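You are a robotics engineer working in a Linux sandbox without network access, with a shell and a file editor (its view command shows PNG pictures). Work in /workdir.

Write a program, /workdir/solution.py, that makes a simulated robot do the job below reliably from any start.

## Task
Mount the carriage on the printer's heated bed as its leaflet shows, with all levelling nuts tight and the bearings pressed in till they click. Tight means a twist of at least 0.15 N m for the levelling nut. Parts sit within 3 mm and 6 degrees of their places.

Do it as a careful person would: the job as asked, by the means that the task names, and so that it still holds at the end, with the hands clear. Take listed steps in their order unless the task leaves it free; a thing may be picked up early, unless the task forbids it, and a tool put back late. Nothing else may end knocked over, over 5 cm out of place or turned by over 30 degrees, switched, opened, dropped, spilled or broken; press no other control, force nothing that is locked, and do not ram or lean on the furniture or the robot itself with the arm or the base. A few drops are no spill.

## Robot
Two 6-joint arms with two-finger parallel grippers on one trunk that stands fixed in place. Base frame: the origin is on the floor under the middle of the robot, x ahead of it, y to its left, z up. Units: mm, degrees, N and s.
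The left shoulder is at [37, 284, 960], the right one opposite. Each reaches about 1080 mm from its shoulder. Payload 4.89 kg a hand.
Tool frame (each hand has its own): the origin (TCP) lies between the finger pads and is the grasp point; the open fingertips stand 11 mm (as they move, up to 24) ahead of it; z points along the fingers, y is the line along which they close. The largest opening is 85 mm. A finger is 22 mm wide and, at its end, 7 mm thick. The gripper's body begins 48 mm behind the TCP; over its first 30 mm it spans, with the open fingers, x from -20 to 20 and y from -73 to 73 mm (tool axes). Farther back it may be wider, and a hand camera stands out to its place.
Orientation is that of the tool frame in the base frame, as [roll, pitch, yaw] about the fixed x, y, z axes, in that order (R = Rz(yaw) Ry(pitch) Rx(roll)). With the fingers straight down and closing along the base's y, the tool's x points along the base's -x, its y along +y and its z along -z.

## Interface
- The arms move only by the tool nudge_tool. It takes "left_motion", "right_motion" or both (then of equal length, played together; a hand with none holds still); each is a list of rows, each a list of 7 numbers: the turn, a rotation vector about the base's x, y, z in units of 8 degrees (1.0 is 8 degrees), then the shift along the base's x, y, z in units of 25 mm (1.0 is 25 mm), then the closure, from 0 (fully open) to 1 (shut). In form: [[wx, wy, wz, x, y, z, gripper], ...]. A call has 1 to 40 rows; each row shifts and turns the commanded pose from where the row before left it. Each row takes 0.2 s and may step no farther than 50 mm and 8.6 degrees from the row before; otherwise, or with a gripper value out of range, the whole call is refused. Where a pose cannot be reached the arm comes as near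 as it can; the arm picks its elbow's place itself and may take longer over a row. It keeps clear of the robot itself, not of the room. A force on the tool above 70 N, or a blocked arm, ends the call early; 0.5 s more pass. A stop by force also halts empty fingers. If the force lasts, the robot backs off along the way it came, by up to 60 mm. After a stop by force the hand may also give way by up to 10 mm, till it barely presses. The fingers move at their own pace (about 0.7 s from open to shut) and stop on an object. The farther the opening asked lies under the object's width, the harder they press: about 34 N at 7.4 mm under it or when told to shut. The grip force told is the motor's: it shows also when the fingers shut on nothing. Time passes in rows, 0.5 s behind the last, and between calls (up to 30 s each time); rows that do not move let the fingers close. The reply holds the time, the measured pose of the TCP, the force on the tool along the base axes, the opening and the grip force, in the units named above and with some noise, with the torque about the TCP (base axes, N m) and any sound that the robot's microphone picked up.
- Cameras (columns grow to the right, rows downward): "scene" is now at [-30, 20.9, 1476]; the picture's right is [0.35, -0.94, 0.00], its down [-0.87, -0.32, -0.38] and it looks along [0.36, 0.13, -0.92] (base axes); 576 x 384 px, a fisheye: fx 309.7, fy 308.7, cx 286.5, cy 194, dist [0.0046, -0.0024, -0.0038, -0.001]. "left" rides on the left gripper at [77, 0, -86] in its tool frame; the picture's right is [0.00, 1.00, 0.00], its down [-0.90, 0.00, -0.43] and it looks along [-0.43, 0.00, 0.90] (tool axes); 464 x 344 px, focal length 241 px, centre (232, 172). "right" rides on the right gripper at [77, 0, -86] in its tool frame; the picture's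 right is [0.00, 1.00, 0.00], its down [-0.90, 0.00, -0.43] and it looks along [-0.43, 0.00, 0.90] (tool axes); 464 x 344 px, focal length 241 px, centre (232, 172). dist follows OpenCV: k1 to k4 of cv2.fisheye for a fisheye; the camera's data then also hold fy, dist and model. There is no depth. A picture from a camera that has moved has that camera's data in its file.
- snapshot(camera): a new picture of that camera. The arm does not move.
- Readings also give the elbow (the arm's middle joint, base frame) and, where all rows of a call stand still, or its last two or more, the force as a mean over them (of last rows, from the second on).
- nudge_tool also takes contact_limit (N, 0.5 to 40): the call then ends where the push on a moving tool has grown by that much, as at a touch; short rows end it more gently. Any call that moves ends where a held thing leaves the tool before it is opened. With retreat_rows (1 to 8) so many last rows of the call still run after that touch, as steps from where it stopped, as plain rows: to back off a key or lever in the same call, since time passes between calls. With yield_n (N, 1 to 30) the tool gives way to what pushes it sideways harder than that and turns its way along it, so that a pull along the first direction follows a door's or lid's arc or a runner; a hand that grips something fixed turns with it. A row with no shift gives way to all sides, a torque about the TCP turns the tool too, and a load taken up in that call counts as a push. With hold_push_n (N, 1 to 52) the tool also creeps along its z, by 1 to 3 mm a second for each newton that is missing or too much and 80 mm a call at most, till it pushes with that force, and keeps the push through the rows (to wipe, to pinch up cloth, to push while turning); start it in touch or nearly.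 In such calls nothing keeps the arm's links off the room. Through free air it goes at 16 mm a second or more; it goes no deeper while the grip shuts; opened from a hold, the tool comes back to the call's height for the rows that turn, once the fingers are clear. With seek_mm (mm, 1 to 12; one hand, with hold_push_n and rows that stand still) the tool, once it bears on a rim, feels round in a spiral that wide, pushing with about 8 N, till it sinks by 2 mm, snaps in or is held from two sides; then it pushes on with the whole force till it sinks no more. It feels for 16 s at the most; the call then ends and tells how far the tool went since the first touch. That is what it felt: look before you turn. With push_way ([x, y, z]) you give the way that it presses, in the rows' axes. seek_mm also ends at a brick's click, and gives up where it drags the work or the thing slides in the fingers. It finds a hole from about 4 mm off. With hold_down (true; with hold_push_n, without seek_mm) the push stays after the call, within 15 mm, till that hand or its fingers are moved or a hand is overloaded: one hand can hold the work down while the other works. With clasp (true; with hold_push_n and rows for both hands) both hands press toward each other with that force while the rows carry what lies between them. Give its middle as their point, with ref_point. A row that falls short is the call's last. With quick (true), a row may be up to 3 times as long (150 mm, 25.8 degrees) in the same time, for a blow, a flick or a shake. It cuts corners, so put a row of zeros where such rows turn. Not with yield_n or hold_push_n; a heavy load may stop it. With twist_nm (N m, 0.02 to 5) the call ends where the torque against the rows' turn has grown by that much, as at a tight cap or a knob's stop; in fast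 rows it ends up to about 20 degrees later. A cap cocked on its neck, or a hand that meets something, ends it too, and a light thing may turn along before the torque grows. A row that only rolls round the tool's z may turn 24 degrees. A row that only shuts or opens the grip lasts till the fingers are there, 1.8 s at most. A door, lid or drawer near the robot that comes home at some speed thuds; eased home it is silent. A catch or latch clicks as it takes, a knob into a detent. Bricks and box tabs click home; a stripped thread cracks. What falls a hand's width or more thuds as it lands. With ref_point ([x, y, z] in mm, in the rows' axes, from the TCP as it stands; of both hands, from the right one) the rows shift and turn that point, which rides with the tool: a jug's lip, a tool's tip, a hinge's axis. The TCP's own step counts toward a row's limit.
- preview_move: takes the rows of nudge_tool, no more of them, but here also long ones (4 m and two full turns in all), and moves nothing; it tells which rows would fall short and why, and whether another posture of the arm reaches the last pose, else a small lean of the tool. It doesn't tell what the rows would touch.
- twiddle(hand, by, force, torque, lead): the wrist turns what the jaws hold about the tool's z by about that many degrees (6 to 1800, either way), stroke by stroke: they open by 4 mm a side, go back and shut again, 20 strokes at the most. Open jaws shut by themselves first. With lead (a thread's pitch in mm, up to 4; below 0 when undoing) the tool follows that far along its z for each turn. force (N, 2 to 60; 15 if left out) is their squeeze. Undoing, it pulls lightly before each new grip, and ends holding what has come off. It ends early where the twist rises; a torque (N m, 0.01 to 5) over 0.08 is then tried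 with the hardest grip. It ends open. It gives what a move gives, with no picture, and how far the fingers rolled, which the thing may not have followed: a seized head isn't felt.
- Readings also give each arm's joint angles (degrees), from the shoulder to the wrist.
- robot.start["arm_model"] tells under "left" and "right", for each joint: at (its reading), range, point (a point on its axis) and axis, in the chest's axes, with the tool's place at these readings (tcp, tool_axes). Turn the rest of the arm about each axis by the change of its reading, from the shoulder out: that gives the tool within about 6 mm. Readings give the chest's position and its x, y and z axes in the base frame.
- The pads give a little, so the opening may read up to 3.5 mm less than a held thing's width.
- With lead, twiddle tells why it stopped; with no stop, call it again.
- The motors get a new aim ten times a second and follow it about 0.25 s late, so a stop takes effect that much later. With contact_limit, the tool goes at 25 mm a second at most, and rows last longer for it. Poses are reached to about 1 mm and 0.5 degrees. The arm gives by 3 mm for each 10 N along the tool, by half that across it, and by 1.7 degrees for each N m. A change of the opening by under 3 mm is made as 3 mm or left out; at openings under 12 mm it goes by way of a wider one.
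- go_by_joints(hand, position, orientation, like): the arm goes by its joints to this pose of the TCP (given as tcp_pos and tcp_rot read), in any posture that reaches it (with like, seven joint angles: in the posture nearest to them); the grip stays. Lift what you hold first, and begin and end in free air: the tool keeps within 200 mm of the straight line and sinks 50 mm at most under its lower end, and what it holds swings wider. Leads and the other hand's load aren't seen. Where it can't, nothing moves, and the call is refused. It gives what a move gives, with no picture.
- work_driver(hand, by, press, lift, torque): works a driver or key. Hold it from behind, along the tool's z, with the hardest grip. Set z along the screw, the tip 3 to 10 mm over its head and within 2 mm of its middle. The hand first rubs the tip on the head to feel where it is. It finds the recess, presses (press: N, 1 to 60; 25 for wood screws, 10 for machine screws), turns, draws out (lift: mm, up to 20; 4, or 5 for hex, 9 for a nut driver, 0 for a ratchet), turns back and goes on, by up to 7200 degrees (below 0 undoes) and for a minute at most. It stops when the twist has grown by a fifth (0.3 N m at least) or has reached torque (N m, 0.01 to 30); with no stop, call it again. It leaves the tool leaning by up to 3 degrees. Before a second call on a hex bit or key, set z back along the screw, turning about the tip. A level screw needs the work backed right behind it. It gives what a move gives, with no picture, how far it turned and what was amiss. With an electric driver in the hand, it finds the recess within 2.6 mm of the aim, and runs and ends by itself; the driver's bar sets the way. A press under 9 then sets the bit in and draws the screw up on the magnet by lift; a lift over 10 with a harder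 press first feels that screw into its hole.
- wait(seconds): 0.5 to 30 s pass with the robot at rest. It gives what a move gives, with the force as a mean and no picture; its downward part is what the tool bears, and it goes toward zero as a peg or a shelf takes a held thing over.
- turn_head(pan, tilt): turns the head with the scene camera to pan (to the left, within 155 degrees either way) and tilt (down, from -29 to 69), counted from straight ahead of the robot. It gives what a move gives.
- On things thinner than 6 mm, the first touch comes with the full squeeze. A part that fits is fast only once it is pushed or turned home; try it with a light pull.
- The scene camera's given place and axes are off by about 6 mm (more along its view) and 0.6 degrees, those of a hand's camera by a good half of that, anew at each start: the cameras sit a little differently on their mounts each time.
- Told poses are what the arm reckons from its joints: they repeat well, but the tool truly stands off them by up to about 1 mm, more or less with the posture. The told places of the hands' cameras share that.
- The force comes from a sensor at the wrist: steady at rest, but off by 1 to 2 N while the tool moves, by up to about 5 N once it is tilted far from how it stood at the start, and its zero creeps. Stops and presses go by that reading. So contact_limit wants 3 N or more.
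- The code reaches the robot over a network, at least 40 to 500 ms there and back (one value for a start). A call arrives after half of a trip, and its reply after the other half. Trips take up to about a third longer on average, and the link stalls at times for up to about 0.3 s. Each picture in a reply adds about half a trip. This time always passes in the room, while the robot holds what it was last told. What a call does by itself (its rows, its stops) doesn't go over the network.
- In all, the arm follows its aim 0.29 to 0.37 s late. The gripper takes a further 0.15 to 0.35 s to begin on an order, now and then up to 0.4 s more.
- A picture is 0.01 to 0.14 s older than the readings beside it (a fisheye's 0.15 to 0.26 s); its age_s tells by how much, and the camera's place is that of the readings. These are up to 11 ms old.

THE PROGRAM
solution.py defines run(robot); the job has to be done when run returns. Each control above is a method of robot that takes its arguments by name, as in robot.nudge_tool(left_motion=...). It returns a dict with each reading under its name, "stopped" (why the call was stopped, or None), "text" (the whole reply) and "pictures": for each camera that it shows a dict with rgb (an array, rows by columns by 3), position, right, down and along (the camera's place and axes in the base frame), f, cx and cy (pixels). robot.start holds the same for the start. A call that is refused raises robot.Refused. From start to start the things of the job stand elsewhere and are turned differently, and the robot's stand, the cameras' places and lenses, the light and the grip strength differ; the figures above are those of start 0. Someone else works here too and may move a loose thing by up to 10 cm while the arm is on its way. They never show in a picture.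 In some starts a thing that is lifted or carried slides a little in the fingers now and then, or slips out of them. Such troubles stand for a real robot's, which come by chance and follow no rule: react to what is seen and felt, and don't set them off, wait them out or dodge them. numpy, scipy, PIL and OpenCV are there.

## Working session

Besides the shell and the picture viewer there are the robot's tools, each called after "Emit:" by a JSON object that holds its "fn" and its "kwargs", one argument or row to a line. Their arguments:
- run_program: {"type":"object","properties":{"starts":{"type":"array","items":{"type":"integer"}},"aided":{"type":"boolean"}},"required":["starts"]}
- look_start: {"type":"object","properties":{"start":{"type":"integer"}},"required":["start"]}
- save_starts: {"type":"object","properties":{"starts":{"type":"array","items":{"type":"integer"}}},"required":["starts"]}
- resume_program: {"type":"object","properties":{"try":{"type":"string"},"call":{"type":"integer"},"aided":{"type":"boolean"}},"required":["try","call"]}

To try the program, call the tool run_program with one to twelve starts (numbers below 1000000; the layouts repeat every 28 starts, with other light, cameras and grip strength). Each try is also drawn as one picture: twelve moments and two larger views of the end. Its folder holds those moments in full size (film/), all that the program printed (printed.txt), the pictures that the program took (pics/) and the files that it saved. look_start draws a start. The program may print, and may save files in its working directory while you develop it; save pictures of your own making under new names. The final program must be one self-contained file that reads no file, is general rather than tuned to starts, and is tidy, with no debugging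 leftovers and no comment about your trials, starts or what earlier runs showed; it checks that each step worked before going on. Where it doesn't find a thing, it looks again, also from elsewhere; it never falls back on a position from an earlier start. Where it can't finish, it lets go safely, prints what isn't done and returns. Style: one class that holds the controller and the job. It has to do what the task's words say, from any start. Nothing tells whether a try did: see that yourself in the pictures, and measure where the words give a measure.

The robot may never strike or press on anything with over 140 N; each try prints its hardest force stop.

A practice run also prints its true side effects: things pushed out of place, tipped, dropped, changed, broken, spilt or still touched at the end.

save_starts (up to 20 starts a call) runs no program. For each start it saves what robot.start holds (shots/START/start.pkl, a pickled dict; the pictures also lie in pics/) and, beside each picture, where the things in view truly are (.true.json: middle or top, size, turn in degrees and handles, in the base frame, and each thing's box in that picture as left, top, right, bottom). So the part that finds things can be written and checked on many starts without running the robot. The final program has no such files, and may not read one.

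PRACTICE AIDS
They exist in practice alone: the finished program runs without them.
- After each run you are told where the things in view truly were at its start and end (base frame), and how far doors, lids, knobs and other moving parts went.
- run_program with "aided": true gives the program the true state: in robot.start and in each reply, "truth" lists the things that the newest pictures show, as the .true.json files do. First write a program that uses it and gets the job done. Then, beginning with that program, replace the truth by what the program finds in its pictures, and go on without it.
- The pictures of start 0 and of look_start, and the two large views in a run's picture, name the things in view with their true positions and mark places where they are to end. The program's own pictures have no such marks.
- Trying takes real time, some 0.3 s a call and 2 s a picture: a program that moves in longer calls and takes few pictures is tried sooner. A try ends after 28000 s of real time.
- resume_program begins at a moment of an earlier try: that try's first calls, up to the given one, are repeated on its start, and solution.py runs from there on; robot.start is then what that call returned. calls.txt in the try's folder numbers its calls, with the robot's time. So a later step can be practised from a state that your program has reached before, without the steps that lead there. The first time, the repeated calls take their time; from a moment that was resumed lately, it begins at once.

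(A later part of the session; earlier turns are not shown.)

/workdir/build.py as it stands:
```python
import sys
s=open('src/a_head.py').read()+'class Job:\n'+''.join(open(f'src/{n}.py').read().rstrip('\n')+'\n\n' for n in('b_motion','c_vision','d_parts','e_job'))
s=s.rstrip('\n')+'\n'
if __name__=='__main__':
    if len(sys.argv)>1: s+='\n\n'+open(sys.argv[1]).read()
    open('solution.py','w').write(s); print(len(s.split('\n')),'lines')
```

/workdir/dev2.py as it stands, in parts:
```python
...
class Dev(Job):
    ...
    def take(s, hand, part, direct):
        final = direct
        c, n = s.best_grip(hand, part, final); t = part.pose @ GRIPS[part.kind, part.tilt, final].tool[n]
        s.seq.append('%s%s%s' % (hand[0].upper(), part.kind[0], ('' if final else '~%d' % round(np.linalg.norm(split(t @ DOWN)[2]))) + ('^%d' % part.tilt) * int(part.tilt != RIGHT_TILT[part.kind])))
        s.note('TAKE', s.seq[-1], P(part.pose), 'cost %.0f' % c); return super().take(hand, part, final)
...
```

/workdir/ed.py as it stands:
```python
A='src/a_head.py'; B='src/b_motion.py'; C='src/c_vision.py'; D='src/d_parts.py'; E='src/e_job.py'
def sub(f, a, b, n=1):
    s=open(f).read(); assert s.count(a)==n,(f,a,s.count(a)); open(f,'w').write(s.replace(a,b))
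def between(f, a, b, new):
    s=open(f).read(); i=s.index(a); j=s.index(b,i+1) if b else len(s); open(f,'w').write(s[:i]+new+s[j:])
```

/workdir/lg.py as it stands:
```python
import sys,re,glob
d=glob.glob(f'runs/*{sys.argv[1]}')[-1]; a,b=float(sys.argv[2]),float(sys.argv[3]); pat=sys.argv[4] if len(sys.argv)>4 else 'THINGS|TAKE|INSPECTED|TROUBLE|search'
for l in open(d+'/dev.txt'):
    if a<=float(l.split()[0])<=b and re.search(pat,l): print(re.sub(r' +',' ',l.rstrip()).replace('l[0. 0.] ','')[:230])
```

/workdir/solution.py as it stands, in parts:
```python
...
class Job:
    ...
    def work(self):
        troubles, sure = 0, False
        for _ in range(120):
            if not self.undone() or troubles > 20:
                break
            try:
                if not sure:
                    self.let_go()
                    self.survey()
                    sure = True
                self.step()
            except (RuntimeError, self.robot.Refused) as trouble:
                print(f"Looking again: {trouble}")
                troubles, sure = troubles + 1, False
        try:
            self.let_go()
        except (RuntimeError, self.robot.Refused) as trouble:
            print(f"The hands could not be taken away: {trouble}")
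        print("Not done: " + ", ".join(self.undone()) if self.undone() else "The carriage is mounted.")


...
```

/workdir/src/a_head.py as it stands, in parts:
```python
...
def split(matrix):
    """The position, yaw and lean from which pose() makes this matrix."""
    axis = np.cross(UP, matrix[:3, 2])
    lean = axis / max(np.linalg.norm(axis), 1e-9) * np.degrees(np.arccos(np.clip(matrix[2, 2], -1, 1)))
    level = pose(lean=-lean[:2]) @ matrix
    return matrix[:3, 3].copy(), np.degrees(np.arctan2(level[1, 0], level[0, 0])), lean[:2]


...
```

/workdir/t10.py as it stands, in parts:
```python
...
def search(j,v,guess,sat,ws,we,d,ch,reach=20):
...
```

Emit:
{"fn": "run_program", "kwargs": {
  "starts": [165,166,167,168,169,170,171,172],
  "aided": true
}}

```text
start 165: the program ran to its end; ended at 768 s after 429 calls; force stops 0; side effects: none; picture: runs/032_start165/film.png
truly, at the start (base frame, mm): heated bed middle [625.0, -68.0, 759.0], turned -45.0 degrees; bed carriage middle [467.0, 130.0, 763.0], turned 48.0 degrees; silicone spacer middle [408.0, -71.0, 749.0], turned 131.0 degrees; silicone spacer middle [545.0, -228.0, 749.0], turned 141.0 degrees; silicone spacer middle [479.0, -111.0, 749.0], turned -32.0 degrees; levelling nut middle [806.0, -290.0, 747.0], turned 24.0 degrees; linear bearing middle [725.0, -269.0, 747.0], turned -104.0 degrees; levelling nut middle [633.0, -281.0, 747.0], turned 26.0 degrees; linear bearing middle [900.0, -221.0, 747.0], turned 112.0 degrees; levelling nut middle [945.0, -133.0, 747.0], turned -61.0 degrees; linear bearing middle [740.0, 39.0, 747.0], turned -176.0 degrees; levelling nut middle [830.0, -30.0, 747.0], turned 68.0 degrees; linear bearing middle [762.0, -442.0,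 747.0], turned -73.0 degrees; printer bed leaflet middle [901.0, 127.0, 873.0], turned -44.0 degrees; red lead middle [846.0, -450.0, 742.0]
truly, at the end (base frame, mm): heated bed middle [624.0, -16.0, 759.0], turned -65.0 degrees; bed carriage middle [624.0, -15.0, 774.0], turned 115.0 degrees; silicone spacer middle [598.0, -116.0, 754.0], turned -131.0 degrees; silicone spacer middle [717.0, -60.0, 754.0], turned -49.0 degrees; levelling nut middle [806.0, -290.0, 747.0], turned 24.0 degrees; linear bearing middle [607.0, -54.0, 775.0], turned -65.0 degrees; levelling nut middle [633.0, -281.0, 747.0], turned 26.0 degrees; linear bearing middle [642.0, 23.0, 775.0], turned 115.0 degrees; levelling nut middle [945.0, -133.0, 747.0], turned -61.0 degrees; linear bearing middle [584.0, -5.0, 775.0], turned -64.0 degrees; levelling nut middle [830.0, -30.0, 747.0], turned 68.0 degrees; linear bearing middle [665.0, -26.0, 775.0], turned -64.0 degrees; carriage rest middle [467.0, 131.0, 746.0], turned 48.0 degrees
way bed
t304 Looking again: dropped carriage way at [560.5  12.9]
t361 Looking again: the bed is not where it was
t470 Looking again: dropped bearing bed at [728.6 -77.9]
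t610 Looking again: the hand met something beside the part
The carriage is mounted.
Ls Ls Rs Ls Rc <way> ! Rc ! Rc Rb <bed> ! Lb p133 Rb p113 Rb ! Rb p127 Rb~0 Rb p124 sim 768 real 1012

start 166: the program ran to its end; ended at 851 s after 479 calls; force stops 0; side effects: none; picture: runs/032_start166/film.png
truly, at the start (base frame, mm): heated bed middle [860.0, -92.0, 759.0], turned -84.0 degrees; bed carriage middle [837.0, 176.0, 763.0], turned 89.0 degrees; silicone spacer middle [680.0, 54.0, 749.0], turned 113.0 degrees; silicone spacer middle [722.0, 53.0, 749.0], turned -115.0 degrees; silicone spacer middle [689.0, -297.0, 749.0], turned 151.0 degrees; silicone spacer middle [991.0, -83.0, 749.0], turned -16.0 degrees; levelling nut middle [717.0, -154.0, 747.0], turned 140.0 degrees; linear bearing middle [818.0, -250.0, 747.0], turned -70.0 degrees; levelling nut middle [879.0, -379.0, 747.0], turned -90.0 degrees; linear bearing middle [815.0, -411.0, 747.0], turned 5.0 degrees; levelling nut middle [774.0, -347.0, 747.0], turned 151.0 degrees; linear bearing middle [1003.0, -227.0, 747.0], turned 63.0 degrees; levelling nut middle [755.0, -285.0, 747.0], turned 59.0 degrees; linear bearing middle [908.0, -232.0, 751.0], turned -20.0 degrees; red lead middle [730.0, -517.0, 742.0]
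truly, at the end (base frame, mm): heated bed middle [803.0, -69.0, 759.0], turned -84.0 degrees; bed carriage middle [803.0, -69.0, 774.0], turned 96.0 degrees; silicone spacer middle [729.0, 4.0, 754.0], turned 28.0 degrees; silicone spacer middle [746.0, -155.0, 754.0], turned 30.0 degrees; levelling nut middle [690.0, -214.0, 747.0], turned 130.0 degrees; levelling nut middle [879.0, -379.0, 747.0], turned -90.0 degrees; levelling nut middle [774.0, -347.0, 747.0], turned 151.0 degrees; levelling nut middle [755.0, -285.0, 747.0], turned 59.0 degrees
way pair
t392 Looking again: dropped carriage way at [835.  160.4]
t492 Looking again: dropped bearing pair at [ 819.7 -434.2]
t716 Looking again: the hand met something beside the part
The carriage is mounted.
Ln~0 PULL-56,24 Rs Ls Rs Rs~20 Rs Lc <way> ! Lc Rb <pair> ! Rb p129 Rb~15 Rb p119 Rb~20 ! Rb p123 Rb p134 sim 851 real 1096

start 167: the program ran to its end; ended at 589 s after 346 calls; force stops 0; side effects: none; picture: runs/032_start167/film.png
truly, at the start (base frame, mm): heated bed middle [804.0, 111.0, 759.0], turned -92.0 degrees; bed carriage middle [844.0, 362.0, 763.0], turned -77.0 degrees; silicone spacer middle [635.0, 246.0, 749.0], turned -60.0 degrees; silicone spacer middle [678.0, 140.0, 749.0], turned 67.0 degrees; silicone spacer middle [621.0, -63.0, 749.0], turned -151.0 degrees; silicone spacer middle [642.0, 54.0, 749.0], turned -99.0 degrees; levelling nut middle [749.0, -110.0, 747.0], turned -129.0 degrees; linear bearing middle [961.0, 175.0, 747.0], turned -68.0 degrees; levelling nut middle [675.0, -30.0, 747.0], turned 170.0 degrees; linear bearing middle [745.0, -49.0, 747.0], turned -164.0 degrees; levelling nut middle [950.0, -205.0, 747.0], turned -151.0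 degrees; linear bearing middle [773.0, -213.0, 747.0], turned 174.0 degrees; levelling nut middle [945.0, -73.0, 747.0], turned -121.0 degrees; linear bearing middle [676.0, -170.0, 747.0], turned -137.0 degrees; red lead middle [680.0, -317.0, 742.0]; blue lead middle [770.0, -317.0, 742.0]
truly, at the end (base frame, mm): heated bed middle [806.0, 110.0, 759.0], turned -93.0 degrees; bed carriage middle [807.0, 110.0, 774.0], turned -93.0 degrees; silicone spacer middle [737.0, 33.0, 754.0], turned 19.0 degrees; silicone spacer middle [744.0, 193.0, 754.0], turned -171.0 degrees; levelling nut middle [748.0, -116.0, 747.0], turned -138.0 degrees; linear bearing middle [774.0, 85.0, 775.0], turned -93.0 degrees; levelling nut middle [675.0, -30.0, 747.0], turned 170.0 degrees; linear bearing middle [838.0, 82.0, 775.0], turned -92.0 degrees; levelling nut middle [950.0, -205.0, 747.0], turned -151.0 degrees; linear bearing middle [776.0, 139.0, 775.0], turned 87.0 degrees; levelling nut middle [945.0, -73.0, 747.0], turned -121.0 degrees; linear bearing middle [840.0, 136.0, 775.0], turned 87.0 degrees; red plug middle [657.0, -432.0, 746.0], turned -180.0 degrees; yellow plug middle [657.0, -527.0, 746.0], turned 0.0 degrees; red lead middle [680.0, -317.0, 742.0]; red plug middle [703.0, -432.0, 746.0], turned 180.0 degrees
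way pair
t269 Looking again: dropped carriage way at [839.4 335.5]
t354 Looking again: dropped bearing pair at [739.7 -62.3]
The carriage is mounted.
Ls Ls Ls Ls Lc <way> ! Lc Lb <pair> ! Lb p171 Lb p169 Rb p146 Lb~10 Lb p159 sim 589 real 807

start 168: the program ran to its end; ended at 1042 s after 566 calls; force stops 0; side effects: hb bearing2 on the floor; picture: runs/032_start168/film.png
truly, at the start (base frame, mm): heated bed middle [827.0, 11.0, 759.0], turned -87.0 degrees; bed carriage middle [833.0, 268.0, 763.0], turned 4.0 degrees; silicone spacer middle [706.0, -27.0, 749.0], turned -150.0 degrees; silicone spacer middle [638.0, 201.0, 749.0], turned -64.0 degrees; silicone spacer middle [696.0, 113.0, 749.0], turned 33.0 degrees; silicone spacer middle [710.0, -280.0, 749.0], turned 37.0 degrees; levelling nut middle [675.0, -89.0, 747.0], turned 10.0 degrees; linear bearing middle [646.0, -190.0, 747.0], turned 7.0 degrees; levelling nut middle [723.0, -229.0, 747.0], turned 131.0 degrees; linear bearing middle [625.0, -293.0, 747.0], turned 160.0 degrees; levelling nut middle [785.0, -171.0, 747.0], turned 105.0 degrees; linear bearing middle [790.0, -221.0, 747.0], turned 13.0 degrees; levelling nut middle [885.0, -299.0, 747.0], turned 125.0 degrees; linear bearing middle [907.0, -132.0, 747.0], turned -88.0 degrees; red lead middle [680.0, -417.0, 742.0]; red plug middle [657.0, -532.0, 746.0], turned -180.0 degrees
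truly, at the end (base frame, mm): heated bed middle [816.0, 3.0, 759.0], turned -86.0 degrees; bed carriage middle [817.0, 3.0, 774.0], turned -86.0 degrees; silicone spacer middle [878.0, 87.0, 754.0], turned 80.0 degrees; silicone spacer middle [887.0, -72.0, 754.0], turned 137.0 degrees; silicone spacer middle [745.0, 78.0, 754.0], turned -10.0 degrees; levelling nut middle [675.0, -89.0, 747.0], turned 10.0 degrees; linear bearing middle [783.0, 28.0, 775.0], turned 94.0 degrees; levelling nut middle [723.0, -229.0, 747.0], turned 131.0 degrees; levelling nut middle [785.0, -171.0, 747.0], turned 105.0 degrees; linear bearing middle [851.0, -22.0, 775.0], turned 94.0 degrees; levelling nut middle [885.0, -299.0, 747.0], turned 125.0 degrees; linear bearing middle [787.0, -26.0, 775.0], turned -86.0 degrees; bearing rack middle [860.0, -205.0, 743.0], turned -90.0 degrees; printer bed leaflet middle [1069.0, -53.0, 873.0], turned -96.0 degrees; blue lead middle [770.0, -417.0, 742.0]; red lead middle [680.0, -417.0, 742.0]
no pair
t375 Looking again: dropped bearing pair at [ 629.7 -191.2]
t605 Looking again: there is no bearing where one was seen
t681 Looking again: there is no bearing where one was seen
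t758 Looking again: there is no bearing where one was seen
t834 Looking again: there is no bearing where one was seen
t911 Looking again: there is no bearing where one was seen
t988 Looking again: there is no bearing where one was seen
t1042 ^^^
  File "solution.py", line 1401, in fit_next
    raise RuntimeError(f"no {kind} is in sight and within reach")
RuntimeError: no bearing is in sight and within reach

During handling of the above exception, another exception occurred:

Traceback (most recent call last):
  File "solution.py", line 1553, in run
    try: j.work()
         ~~~~~~^^
  File "solution.py", line 1460, in work
    self.step()
    ~~~~~~~~~^^
  File "solution.py", line 1548, in step
    if s.n > MOST: raise KeyError(str(e))
                   ^^^^^^^^^^^^^^^^^^^^^^
KeyError: 'no bearing is in sight and within reach'

PULL-12,-8 Rs Ls Rs Ls Lc Rb <pair> ! Lb p126 Rb p126 Rb p135 Lb^180 ! Lb^180 ! Lb^180 ! Lb^180 ! Lb^180 ! Lb^180 ! ! sim 1042 real 1266

start 169: the program ran to its end; ended at 1078 s after 568 calls; force stops 0; side effects: none; picture: runs/032_start169/film.png
truly, at the start (base frame, mm): heated bed middle [742.0, -27.0, 759.0], turned -90.0 degrees; bed carriage middle [851.0, 265.0, 763.0], turned -65.0 degrees; silicone spacer middle [939.0, -22.0, 749.0], turned -166.0 degrees; silicone spacer middle [674.0, 227.0, 749.0], turned -54.0 degrees; silicone spacer middle [624.0, -85.0, 749.0], turned 23.0 degrees; silicone spacer middle [676.0, 129.0, 749.0], turned -35.0 degrees; levelling nut middle [647.0, -185.0, 747.0], turned -168.0 degrees; linear bearing middle [788.0, -210.0, 747.0], turned 40.0 degrees; levelling nut middle [714.0, -298.0, 747.0], turned 107.0 degrees; linear bearing middle [632.0, -268.0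, 747.0], turned 25.0 degrees; levelling nut middle [727.0, -234.0, 747.0], turned 38.0 degrees; linear bearing middle [942.0, -89.0, 747.0], turned -111.0 degrees; levelling nut middle [962.0, -279.0, 747.0], turned 108.0 degrees; linear bearing middle [929.0, 45.0, 747.0], turned 136.0 degrees; carriage rest middle [802.0, 229.0, 746.0], turned 35.0 degrees; red lead middle [680.0, -417.0, 742.0]
truly, at the end (base frame, mm): heated bed middle [746.0, -29.0, 759.0], turned -90.0 degrees; bed carriage middle [747.0, -29.0, 774.0], turned -90.0 degrees; silicone spacer middle [813.0, 51.0, 754.0], turned 68.0 degrees; silicone spacer middle [681.0, 50.0, 754.0], turned 32.0 degrees; silicone spacer middle [813.0, -109.0, 754.0], turned 9.0 degrees; levelling nut middle [647.0, -185.0, 747.0], turned -168.0 degrees; linear bearing middle [715.0, -2.0, 775.0], turned 90.0 degrees; levelling nut middle [714.0, -298.0, 747.0], turned 107.0 degrees; linear bearing middle [716.0, -56.0, 775.0], turned 90.0 degrees; levelling nut middle [727.0, -234.0, 747.0], turned 38.0 degrees; linear bearing middle [780.0, -56.0, 775.0], turned -89.0 degrees; linear bearing middle [779.0, -2.0, 775.0], turned -91.0 degrees; red lead middle [680.0, -417.0, 742.0]; red plug middle [657.0, -532.0, 746.0], turned -180.0 degrees
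way pair
t342 Looking again: dropped carriage way at [797.  116.8]
t444 Looking again: dropped bearing pair at [899.3  71. ]
t644 Looking again: the bearing does not go onto its place
t798 Looking again: the bearing does not go onto its place
The carriage is mounted.
Rs Ls Ls Rs~15 Rs Lc <way> ! Lc Lb <pair> ! Rb p122 Lb ! Lb ! Lb p148 Rb~10 Rb p109 Lb~10 Lb p124 sim 1078 real 1480

start 170: the program ran to its end; ended at 1118 s after 593 calls; force stops 0; side effects: hb bearing2 on the floor; picture: runs/032_start170/film.png
truly, at the start (base frame, mm): heated bed middle [832.0, -26.0, 759.0], turned 91.0 degrees; bed carriage middle [815.0, 216.0, 763.0], turned -6.0 degrees; silicone spacer middle [713.0, 14.0, 749.0], turned 91.0 degrees; silicone spacer middle [639.0, 60.0, 749.0], turned -17.0 degrees; silicone spacer middle [710.0, -111.0, 749.0], turned 34.0 degrees; silicone spacer middle [657.0, 200.0, 749.0], turned -94.0 degrees; levelling nut middle [720.0, -207.0, 747.0], turned 116.0 degrees; linear bearing middle [736.0, -329.0, 747.0], turned 32.0 degrees; levelling nut middle [653.0, -216.0, 747.0], turned 43.0 degrees; linear bearing middle [720.0, -288.0, 747.0], turned -91.0 degrees; levelling nut middle [965.0, -336.0, 747.0], turned 36.0 degrees; linear bearing middle [641.0, -11.0, 747.0], turned -134.0 degrees; levelling nut middle [662.0, -156.0, 747.0], turned -87.0 degrees; linear bearing middle [788.0, -226.0, 747.0], turned -12.0 degrees; carriage rest middle [815.0, 216.0, 746.0], turned -6.0 degrees; red lead middle [680.0, -467.0, 742.0]
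truly, at the end (base frame, mm): heated bed middle [820.0, -9.0, 759.0], turned 91.0 degrees; bed carriage middle [820.0, -9.0, 774.0], turned -89.0 degrees; silicone spacer middle [887.0, -89.0, 754.0], turned -162.0 degrees; silicone spacer middle [885.0, 71.0, 754.0], turned -115.0 degrees; silicone spacer middle [753.0, 70.0, 754.0], turned -72.0 degrees; levelling nut middle [720.0, -207.0, 747.0], turned 116.0 degrees; linear bearing middle [853.0, -36.0, 775.0], turned 91.0 degrees; levelling nut middle [653.0, -216.0, 747.0], turned 43.0 degrees; levelling nut middle [965.0, -336.0, 747.0], turned 36.0 degrees; linear bearing middle [789.0, -37.0, 775.0], turned 91.0 degrees; levelling nut middle [672.0, -77.0, 747.0], turned -81.0 degrees; linear bearing middle [788.0, 17.0, 775.0], turned -88.0 degrees; carriage rest middle [815.0, 216.0, 746.0], turned -6.0 degrees; printer bed leaflet middle [1079.0, -58.0, 873.0], turned -82.0 degrees; bearing rack middle [860.0, -255.0, 743.0], turned -90.0 degrees; red lead middle [680.0, -467.0, 742.0]
way pair
t389 Looking again: dropped carriage way at [817.5 120.8]
t499 Looking again: dropped bearing pair at [ 722.5 -269.9]
t731 Looking again: there is no bearing where one was seen
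t813 Looking again: there is no bearing where one was seen
t892 Looking again: there is no bearing where one was seen
t972 Looking again: there is no bearing where one was seen
t1032 Looking again: no bearing is in sight and within reach
t1118 ^^
  File "solution.py", line 1033, in inspect
    raise RuntimeError(f"there is no {part.kind} where one was seen")
RuntimeError: there is no bearing where one was seen

During handling of the above exception, another exception occurred:

Traceback (most recent call last):
  File "solution.py", line 1553, in run
    try: j.work()
         ~~~~~~^^
  File "solution.py", line 1460, in work
    self.step()
    ~~~~~~~~~^^
  File "solution.py", line 1548, in step
    if s.n > MOST: raise KeyError(str(e))
                   ^^^^^^^^^^^^^^^^^^^^^^
KeyError: 'there is no bearing where one was seen'

Ls~0 PULL-12,16 Rs Ls Ls Ls Lc <way> ! Lc Rb <pair> ! Rb p127 Rb p108 Rb p135 Rb^180 ! Lb~10 ! Rb^180 ! Rb^180 ! ! Lb~20 ! sim 1118 real 1331

start 171: the program ran to its end; ended at 1078 s after 560 calls; force stops 0; side effects: none; picture: runs/032_start171/film.png
truly, at the start (base frame, mm): heated bed middle [825.0, -23.0, 759.0], turned -90.0 degrees; bed carriage middle [756.0, 254.0, 763.0], turned 12.0 degrees; silicone spacer middle [737.0, 117.0, 749.0], turned -146.0 degrees; silicone spacer middle [690.0, 68.0, 749.0], turned -93.0 degrees; silicone spacer middle [637.0, 44.0, 749.0], turned 56.0 degrees; silicone spacer middle [676.0, -178.0, 749.0], turned -17.0 degrees; levelling nut middle [765.0, -269.0, 747.0], turned -111.0 degrees; levelling nut middle [645.0, -303.0, 747.0], turned -93.0 degrees; linear bearing middle [804.0, -321.0, 747.0], turned 49.0 degrees; levelling nut middle [669.0, -93.0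, 747.0], turned -32.0 degrees; linear bearing middle [778.0, -190.0, 747.0], turned 31.0 degrees; levelling nut middle [722.0, -192.0, 747.0], turned -9.0 degrees; linear bearing middle [695.0, -260.0, 747.0], turned -87.0 degrees; red lead middle [680.0, -417.0, 742.0]; red plug middle [657.0, -532.0, 746.0], turned -180.0 degrees; red plug middle [703.0, -532.0, 746.0], turned 180.0 degrees
truly, at the end (base frame, mm): heated bed middle [818.0, -15.0, 759.0], turned -90.0 degrees; bed carriage middle [819.0, -16.0, 774.0], turned 90.0 degrees; silicone spacer middle [753.0, 65.0, 754.0], turned -122.0 degrees; levelling nut middle [758.0, -267.0, 747.0], turned -113.0 degrees; levelling nut middle [645.0, -303.0, 747.0], turned -93.0 degrees; linear bearing middle [851.0, 11.0, 775.0], turned -90.0 degrees; levelling nut middle [669.0, -93.0, 747.0], turned -32.0 degrees; levelling nut middle [722.0, -192.0, 747.0], turned -9.0 degrees; linear bearing middle [787.0, 12.0, 775.0], turned 88.0 degrees; red lead middle [680.0, -417.0, 742.0]; red plug middle [657.0, -532.0, 746.0], turned -180.0 degrees
way pair
t345 Looking again: dropped carriage way at [767.4 203.8]
t469 Looking again: dropped bearing pair at [ 814.8 -334.8]
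t703 Looking again: the bearing does not go onto its place
t852 Looking again: the hand met something beside the part
The carriage is mounted.
PULL-8,8 Rs Ls Ls Rs Lc <way> ! Lc Rb <pair> ! Rb p133 Rb ! Rb p119 Rb ! Rb~10 Rb p141 Rb~20 Rb p100 sim 1078 real 1343

start 172: the program ran to its end; ended at 1098 s after 573 calls; force stops 0; side effects: none; picture: runs/032_start172/film.png
truly, at the start (base frame, mm): heated bed middle [864.0, 65.0, 759.0], turned -87.0 degrees; bed carriage middle [822.0, 314.0, 763.0], turned 3.0 degrees; silicone spacer middle [738.0, 78.0, 749.0], turned 78.0 degrees; silicone spacer middle [615.0, 294.0, 749.0], turned 129.0 degrees; silicone spacer middle [700.0, 292.0, 749.0], turned -108.0 degrees; silicone spacer middle [664.0, 365.0, 749.0], turned -29.0 degrees; levelling nut middle [755.0, -102.0, 747.0], turned 119.0 degrees; linear bearing middle [760.0, -217.0, 747.0], turned 27.0 degrees; levelling nut middle [970.0, -135.0, 747.0], turned 13.0 degrees; linear bearing middle [726.0, -16.0, 747.0], turned -179.0 degrees; levelling nut middle [662.0, -249.0, 747.0], turned -77.0 degrees; linear bearing middle [956.0, -76.0, 747.0], turned -113.0 degrees; levelling nut middle [682.0, 46.0, 747.0], turned 12.0 degrees; linear bearing middle [702.0, -156.0, 747.0], turned -133.0 degrees; red lead middle [680.0, -367.0, 742.0]; carriage rest middle [822.0, 314.0, 746.0], turned 3.0 degrees
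truly, at the end (base frame, mm): heated bed middle [804.0, 41.0, 759.0], turned -89.0 degrees; bed carriage middle [805.0, 42.0, 774.0], turned -89.0 degrees; silicone spacer middle [870.0, 122.0, 754.0], turned 23.0 degrees; silicone spacer middle [739.0, -39.0, 754.0], turned -49.0 degrees; silicone spacer middle [737.0, 120.0, 754.0], turned -151.0 degrees; levelling nut middle [755.0, -102.0, 747.0], turned 119.0 degrees; linear bearing middle [773.0, 68.0, 775.0], turned 90.0 degrees; levelling nut middle [970.0, -135.0, 747.0], turned 13.0 degrees; linear bearing middle [837.0, 69.0, 775.0], turned -90.0 degrees; levelling nut middle [662.0, -249.0, 747.0], turned -77.0 degrees; linear bearing middle [774.0, 14.0, 775.0], turned -89.0 degrees; levelling nut middle [682.0, 46.0, 747.0], turned 12.0 degrees; linear bearing middle [838.0, 15.0, 775.0], turned -90.0 degrees; red plug middle [657.0, -482.0, 746.0], turned -180.0 degrees; red lead middle [680.0, -367.0, 742.0]; yellow plug middle [657.0, -577.0, 746.0], turned 0.0 degrees
way bed
t428 Looking again: dropped carriage way at [813.6 198.3]
t532 Looking again: dropped bearing bed at [794.2  69.2]
t740 Looking again: the hand met something beside the part
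t869 Looking again: there is no bearing where one was seen
t919 Looking again: the hand met something beside the part
t975 Looking again: the hand met something beside the part
The carriage is mounted.
Ls~0 Rb~0 PULL-64,-24 Rs Ls Ls Ls Lc <way> ! Lc Lb <bed> ! Lb p143 Rb p137 Lb ! Rb~15 Rb p125 Rb~35^180 ! Lb~20 ! Lb~20 ! Lb~25 Lb p143 sim 1098 real 1363
```

```bash
cd /workdir; cat > t56.py <<'E'
import glob,re,sys
for d in sorted(glob.glob(f'runs/{sys.argv[1]}_*')):
    L=open(d+'/dev.txt').read().split('\n')
    for i,l in enumerate(L):
        if 'TROUBLE' in l and re.search(sys.argv[2],l):
            k=max(n for n in range(i) if 'INSPECTED' in L[n]); take=[x for x in L[:i] if ' TAKE ' in x][-1]
            print(d[-3:],re.sub(r' +',' ',l)[:40],'|',take.split()[2],re.sub(r' +',' ',L[k]).replace('l[0. 0.] ','')[:130])
            for x in L[k:i]:
                if re.search('set_fingers<take|feel<put|feel<reach.*: 5}',x): print('      ',x.split()[2][:9],*re.findall(r'\[[^\]]*\]',x)[:2],re.findall(r'w \S+',x)[0])
E
python3 t56.py 032 'does not go|met something'
```

```text
165 610 TROUBLE the hand met something besid | Rb 600 INSPECTED bearing [ 899.1 -221.1 746.7] y23.6 TRUE d[-0.9 -0.1] z[740.0, 755.0] y112.0 t0 TILT 90
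       feel<reac [899.4, -221.4, 791.5] [-179.7, 0.2, -156.6] w 37.7
166 716 TROUBLE the hand met something besid | Rb~20 704 INSPECTED bearing [ 814.2 -409.2 747.2] y103.5 TRUE d[-0.8 0.8] z[739.0, 756.0] y6.0 t6 TILT 90
       feel<reac [808.8, -409.4, 774.2] [180.0, 20.1, -166.4] w 29.4
169 644 TROUBLE the bearing does not go onto | Lb 544 INSPECTED bearing [899.8 70.6 746.5] y117.1 TRUE d[-0.2 0.6] z[740.0, 755.0] y25.0 t1 TILT 90
       feel<reac [899.0, 70.2, 767.8] [-179.8, -0.1, 117.0] w 38.4
       set_finge [899.0, 70.2, 768.1] [-179.8, -0.1, 117.0] w 23.9
       feel<put_ [711.5, -53.9, 795.3] [179.7, 0.1, 179.0] w 23.9
       feel<put_ [712.0, -53.2, 796.9] [-179.7, 0.2, 179.0] w 23.9
       feel<put_ [712.2, -54.0, 797.2] [-179.7, -0.2, 179.0] w 23.9
       feel<put_ [711.4, -54.1, 795.8] [-179.8, -0.3, 179.0] w 23.9
       feel<put_ [713.2, -54.8, 796.1] [179.8, -0.2, 179.1] w 23.9
169 798 TROUBLE the bearing does not go onto | Lb 697 INSPECTED bearing [882.5 73.2 746.5] y-170.0 TRUE d[-0.5 0.2] z[740.0, 755.0] y100.0 t0 TILT 90
       feel<reac [882.7, 73.8, 767.9] [-180.0, 0.0, -170.0] w 37.9
       set_finge [882.7, 73.8, 768.1] [-180.0, 0.0, -170.0] w 23.9
       feel<put_ [712.1, -53.9, 795.2] [-179.8, 0.4, 179.0] w 23.9
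       feel<put_ [712.6, -53.3, 797.7] [179.7, 0.3, 179.1] w 23.9
       feel<put_ [713.0, -55.3, 797.1] [-179.6, 0.3, 179.2] w 23.9
       feel<put_ [712.7, -55.0, 795.3] [-179.9, 0.2, 178.8] w 23.9
       feel<put_ [714.8, -54.8, 796.2] [179.5, -0.3, 179.4] w 23.9
171 703 TROUBLE the bearing does not go onto | Rb 608 INSPECTED bearing [ 827.5 -273.8 746.7] y122.6 TRUE d[-0.5 0.2] z[740.0, 755.0] y28.0 t179 TILT 90
       feel<reac [827.2, -274.0, 768.1] [-179.8, 0.0, 122.7] w 38.0
       set_finge [827.2, -273.9, 768.1] [-179.8, 0.0, 122.7] w 24.4
       feel<put_ [784.4, 11.0, 797.0] [-179.9, -0.1, 179.8] w 23.9
       feel<put_ [784.9, 11.8, 799.9] [-179.7, -0.1, 179.5] w 23.9
       feel<put_ [784.6, 10.3, 797.0] [179.6, 0.0, -180.0] w 23.9
       feel<put_ [784.5, 11.0, 796.9] [180.0, 0.0, 180.0] w 23.9
       feel<put_ [786.1, 11.0, 798.7] [179.9, 0.1, 179.6] w 23.9
171 852 TROUBLE the hand met something besid | Rb 842 INSPECTED bearing [ 774.2 -295.3 746.7] y141.2 TRUE d[-0.8 -0.3] z[738.0, 757.0] y49.0 t68 TILT 90
       feel<reac [774.4, -295.6, 772.5] [-180.0, -0.2, 141.4] w 38.0
172 740 TROUBLE the hand met something besid | Lb 730 INSPECTED bearing [800.2 271.4 747.5] y96.3 TRUE d[0.2 2.4] z[738.0, 757.0] y-178.0 t63 TILT 90
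       feel<reac [800.6, 271.3, 775.2] [179.9, -0.1, 96.6] w 37.8
172 919 TROUBLE the hand met something besid | Lb~20 909 INSPECTED bearing [800.8 270.1 747.5] y92.5 TRUE d[0.8 1.1] z[738.0, 757.0] y-178.0 t64 TILT 90
       feel<reac [804.2, 270.5, 777.4] [-179.9, -9.9, -177.4] w 28.8
172 975 TROUBLE the hand met something besid | Lb~20 964 INSPECTED bearing [800.7 270.1 747.5] y92.6 TRUE d[0.7 1.1] z[738.0, 757.0] y-178.0 t68 TILT 90
       feel<reac [792.9, 269.9, 778.4] [179.7, 24.9, -177.4] w 29.1
```

```bash
cd /workdir && python3 lg.py 032_start169 555 600 'CARRIAGE|press_in|feel<put|SETTLED' | cut -c1-190 | sed 's/<put_on<fit_next//' | head -14; echo; python3 lg.py 032_start169 830 900 'INSPECTED|CARRIAGE|press_in|feel<put|SETTLED' | cut -c1-190| sed 's/<put_on<fit_next//'; echo;  python3 lg.py 032_start171 620 650 'CARRIAGE|press_in|feel<put|SETTLED' | cut -c1-190| sed 's/<put_on<fit_next//' | head -5;  python3 lg.py 032_start171 700 720 'feel<set' | cut -c1-150
```

```text
562 CARRIAGE [744.1 -27.4 766. ] y89.0 TRUE d[0.1 0.6] z[763.0, 785.0] y-91.0 t0
567 SETTLED [711.6 -53.8 810.8] err [-0.2 -0.4]
570 . feel l 10 {'contact_limit': 4.0} [711.5, -53.9, 795.3] [179.7, 0.1, 179.0] w 23.9 F [0.9, 0.4, 0.2] T [-0.07, 0.13, 0.02] stopped in row 10 (left hand): the force on th
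572 . press_in l 6 {'hold_push_n': 12} [711.5, -54.0, 795.1] [179.8, 0.1, 179.0] w 23.9 F [-2.7, 3.1, 12.9] T [-0.12, 0.22, 0.0]
574 . press_in l 6 {'hold_push_n': 28} [711.6, -54.1, 795.0] [179.9, 0.2, 179.0] w 23.9 F [-6.8, 5.7, 28.6] T [-0.09, 0.35, 0.04]
577 . press_in l 6 {'hold_push_n': 38} [711.8, -54.3, 794.9] [180.0, 0.2, 179.0] w 23.9 F [-9.1, 7.0, 37.9] T [-0.05, 0.42, 0.05]
580 CARRIAGE [744.2 -27.2 766. ] y88.9 TRUE d[0.2 0.8] z[763.0, 785.0] y-91.0 t0
583 SETTLED [711.6 -52.8 810.8] err [0.1 0.3]
585 . feel l 10 {'contact_limit': 4.0} [712.0, -53.2, 796.9] [-179.7, 0.2, 179.0] w 23.9 F [0.6, -0.3, -0.5] T [-0.03, 0.11, 0.03] stopped in row 10 (left hand): the force on
588 . press_in l 6 {'hold_push_n': 12} [712.1, -53.4, 794.9] [-179.8, 0.2, 179.0] w 23.9 F [-1.6, 1.9, 12.0] T [0.04, 0.3, 0.06]
590 . press_in l 6 {'hold_push_n': 28} [712.2, -53.4, 794.7] [-179.7, 0.3, 179.1] w 23.9 F [-5.4, 2.0, 26.8] T [0.05, 0.37, 0.09]
592 . press_in l 6 {'hold_push_n': 38} [712.4, -53.5, 794.7] [-179.7, 0.3, 179.0] w 23.9 F [-5.8, 3.2, 38.1] T [0.12, 0.41, 0.28]
596 CARRIAGE [744.8 -27. 766. ] y88.9 TRUE d[0.8 0. ] z[763.0, 785.0] y-91.0 t0
600 SETTLED [712.2 -54.1 810.8] err [-0. -0.3]

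852 INSPECTED bearing [882.1 74.6 746.5] y-168.4 TRUE d[0.1 0.6] z[740.0, 755.0] y100.0 t0 TILT 90
862 SETTLED [882.1 74.6 796.3] err [-0.3 -0.4]
872 CARRIAGE [746.6 -28. 766. ] y89.2 TRUE d[ 0.6 -0. ] z[763.0, 785.0] y-90.0 t0
878 SETTLED [713.9 -54.6 811.2] err [-0.2 -0.3]
881 . feel l 9 {'contact_limit': 4.0} [713.7, -54.9, 795.2] [179.8, -0.1, 179.3] w 23.9 F [-0.2, 0.6, 3.5] T [0.02, 0.14, 0.01]
883 . press_in l 6 {'hold_push_n': 12} [713.9, -55.1, 795.1] [180.0, 0.0, 179.3] w 23.9 F [-2.4, 2.2, 11.3] T [-0.05, 0.21, 0.03]
885 . press_in l 6 {'hold_push_n': 28} [714.1, -55.3, 794.9] [179.9, 0.2, 179.3] w 23.9 F [-7.3, 5.2, 28.2] T [0.07, 0.29, 0.02] ['heard: snap']
893 CARRIAGE [746.8 -28.1 766. ] y89.9 TRUE d[-0.2 0.9] z[763.0, 785.0] y-90.0 t0

627 CARRIAGE [816.6 -16.1 766.2] y89.8 TRUE d[-0.4 -0.1] z[763.0, 785.0] y90.0 t0
636 SETTLED [784.6 11. 810.8] err [-0.3 0.1]
638 . feel r 9 {'contact_limit': 4.0} [784.4, 11.0, 797.0] [-179.9, -0.1, 179.8] w 23.9 F [-0.4, -0.3, 1.4] T [0.02, -0.09, -0.02] stopped in row 9 (right hand): the force on
640 . press_in r 6 {'hold_push_n': 12} [784.6, 11.0, 796.9] [179.8, 0.0, 180.0] w 23.9 F [-3.2, -2.0, 12.0] T [0.07, -0.01, 0.02]
645 CARRIAGE [817. -16.1 766.2] y89.8 TRUE d[-0. -0.1] z[763.0, 785.0] y90.0 t0
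711 . feel<set_down<put_aside r 7 {'contact_limit': 4.0} [684.4, -244.3, 776.3] [-179.8, 0.0, 169.8] w 23.9 F [0.0, 0.3, 0.4] T [-0.05, -0.02, -0.01]
713 . feel<set_down<put_aside r 10 {'contact_limit': 4.0} [684.7, -243.9, 770.1] [-179.8, 0.0, 169.8] w 23.9 F [0.3, 1.2, 1.4] T [-0.19, 0.01, -0.02] 
```

```bash
cd /workdir && python3 - <<'E'
from ed import *
sub(E,'''            except (RuntimeError, self.robot.Refused) as trouble:
                print(f"Looking again''','''            except (RuntimeError, ValueError, self.robot.Refused) as trouble:
                print(f"Looking again''')
sub(E,'''        except (RuntimeError, self.robot.Refused) as trouble:
            print(f"The hands''','''        except (RuntimeError, ValueError, self.robot.Refused) as trouble:
            print(f"The hands''')
E
python3 build.py && awk 'length>120' solution.py | wc -l; grep -c "Dev\|pickle\|open(" solution.py; sed -n '/def lying_bearings/,/def standing_bearings/p' solution.py; python3 mock.py 29 | tail -2 | cut -c1-100; cp -r src src_033; cp solution.py solution_033.py
```

```text
1473 lines
0
0
    def lying_bearings(self, views, openness):
        """Bars that are brighter than their four sides and than all round them; in doubt, those with a neighbour."""
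        def rank(bar, alone):
            return (np.minimum(bar, 0.25) + 2 * np.minimum(alone, 0.1) + 0.3 * openness) * (bar > 0.05) * (alone > 0)

        height, levels = self.table + KINDS["bearing"].rests[90], self.levels()
        light, seen = self.from_above(views, self.shine, height)
        yaws = np.arange(0, 180, 12)
        bars = []
        for yaw in yaws:
            x, y = (PATCH @ pose(yaw=yaw)[:2, :2]).transpose(2, 0, 1)
            sides = [(abs(x - 10.5 * sign) < 2.2) & (abs(y) < 10) for sign in (1, -1)]
            sides += [(abs(y - 15 * sign) < 2.2) & (abs(x) < 6) for sign in (1, -1)]
            *_, second, brightest = np.sort([self.mean(light, side) for side in sides], 0)
            bars.append(self.mean(light, (abs(x) < 6.2) & (abs(y) < 11.2)) - [brightest, second + 0.1])
        bars = np.array(bars) * cv2.erode(seen.astype(np.uint8), self.disc(16))
        (free, crowded), turns = bars.max(0), yaws[bars.argmax(0)]
        rings = [(abs(RADII - radius) < 3).astype(np.uint8) for radius in (22, 44)]
        near, far = (self.mean(light, RADII < 6) - cv2.dilate(self.mean(light, RADII < 4), ring) for ring in rings)
        on_bed = np.minimum(crowded, 0.7) * (levels == BED_THICKNESS) * (not self.empty["carriage"])
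        doubts = (1000 * np.maximum(0.54 - rank(free, near) * (levels == 0), 0),
                  500 * (0.77 - np.where(levels == 0, rank(crowded, np.maximum(near, far - 0.08)), on_bed)))
        return [(pose([*GRID[cell], height + levels[cell]], turn[cell]), 90, doubt[cell])
                for bar, turn, doubt in zip((free, crowded), turns, doubts) for cell in self.peaks(bar, doubt < 190)]

    def standing_bearings(self, views, openness):
The carriage is mounted.
1 [b e3 y41 d0] Rs Ls Ls Rs~15 room50 Rs Lc Rn Ln Rn Rn Lb Rb Rb~10 room49 Rb Lb~10 room51 Lb {'wris
```

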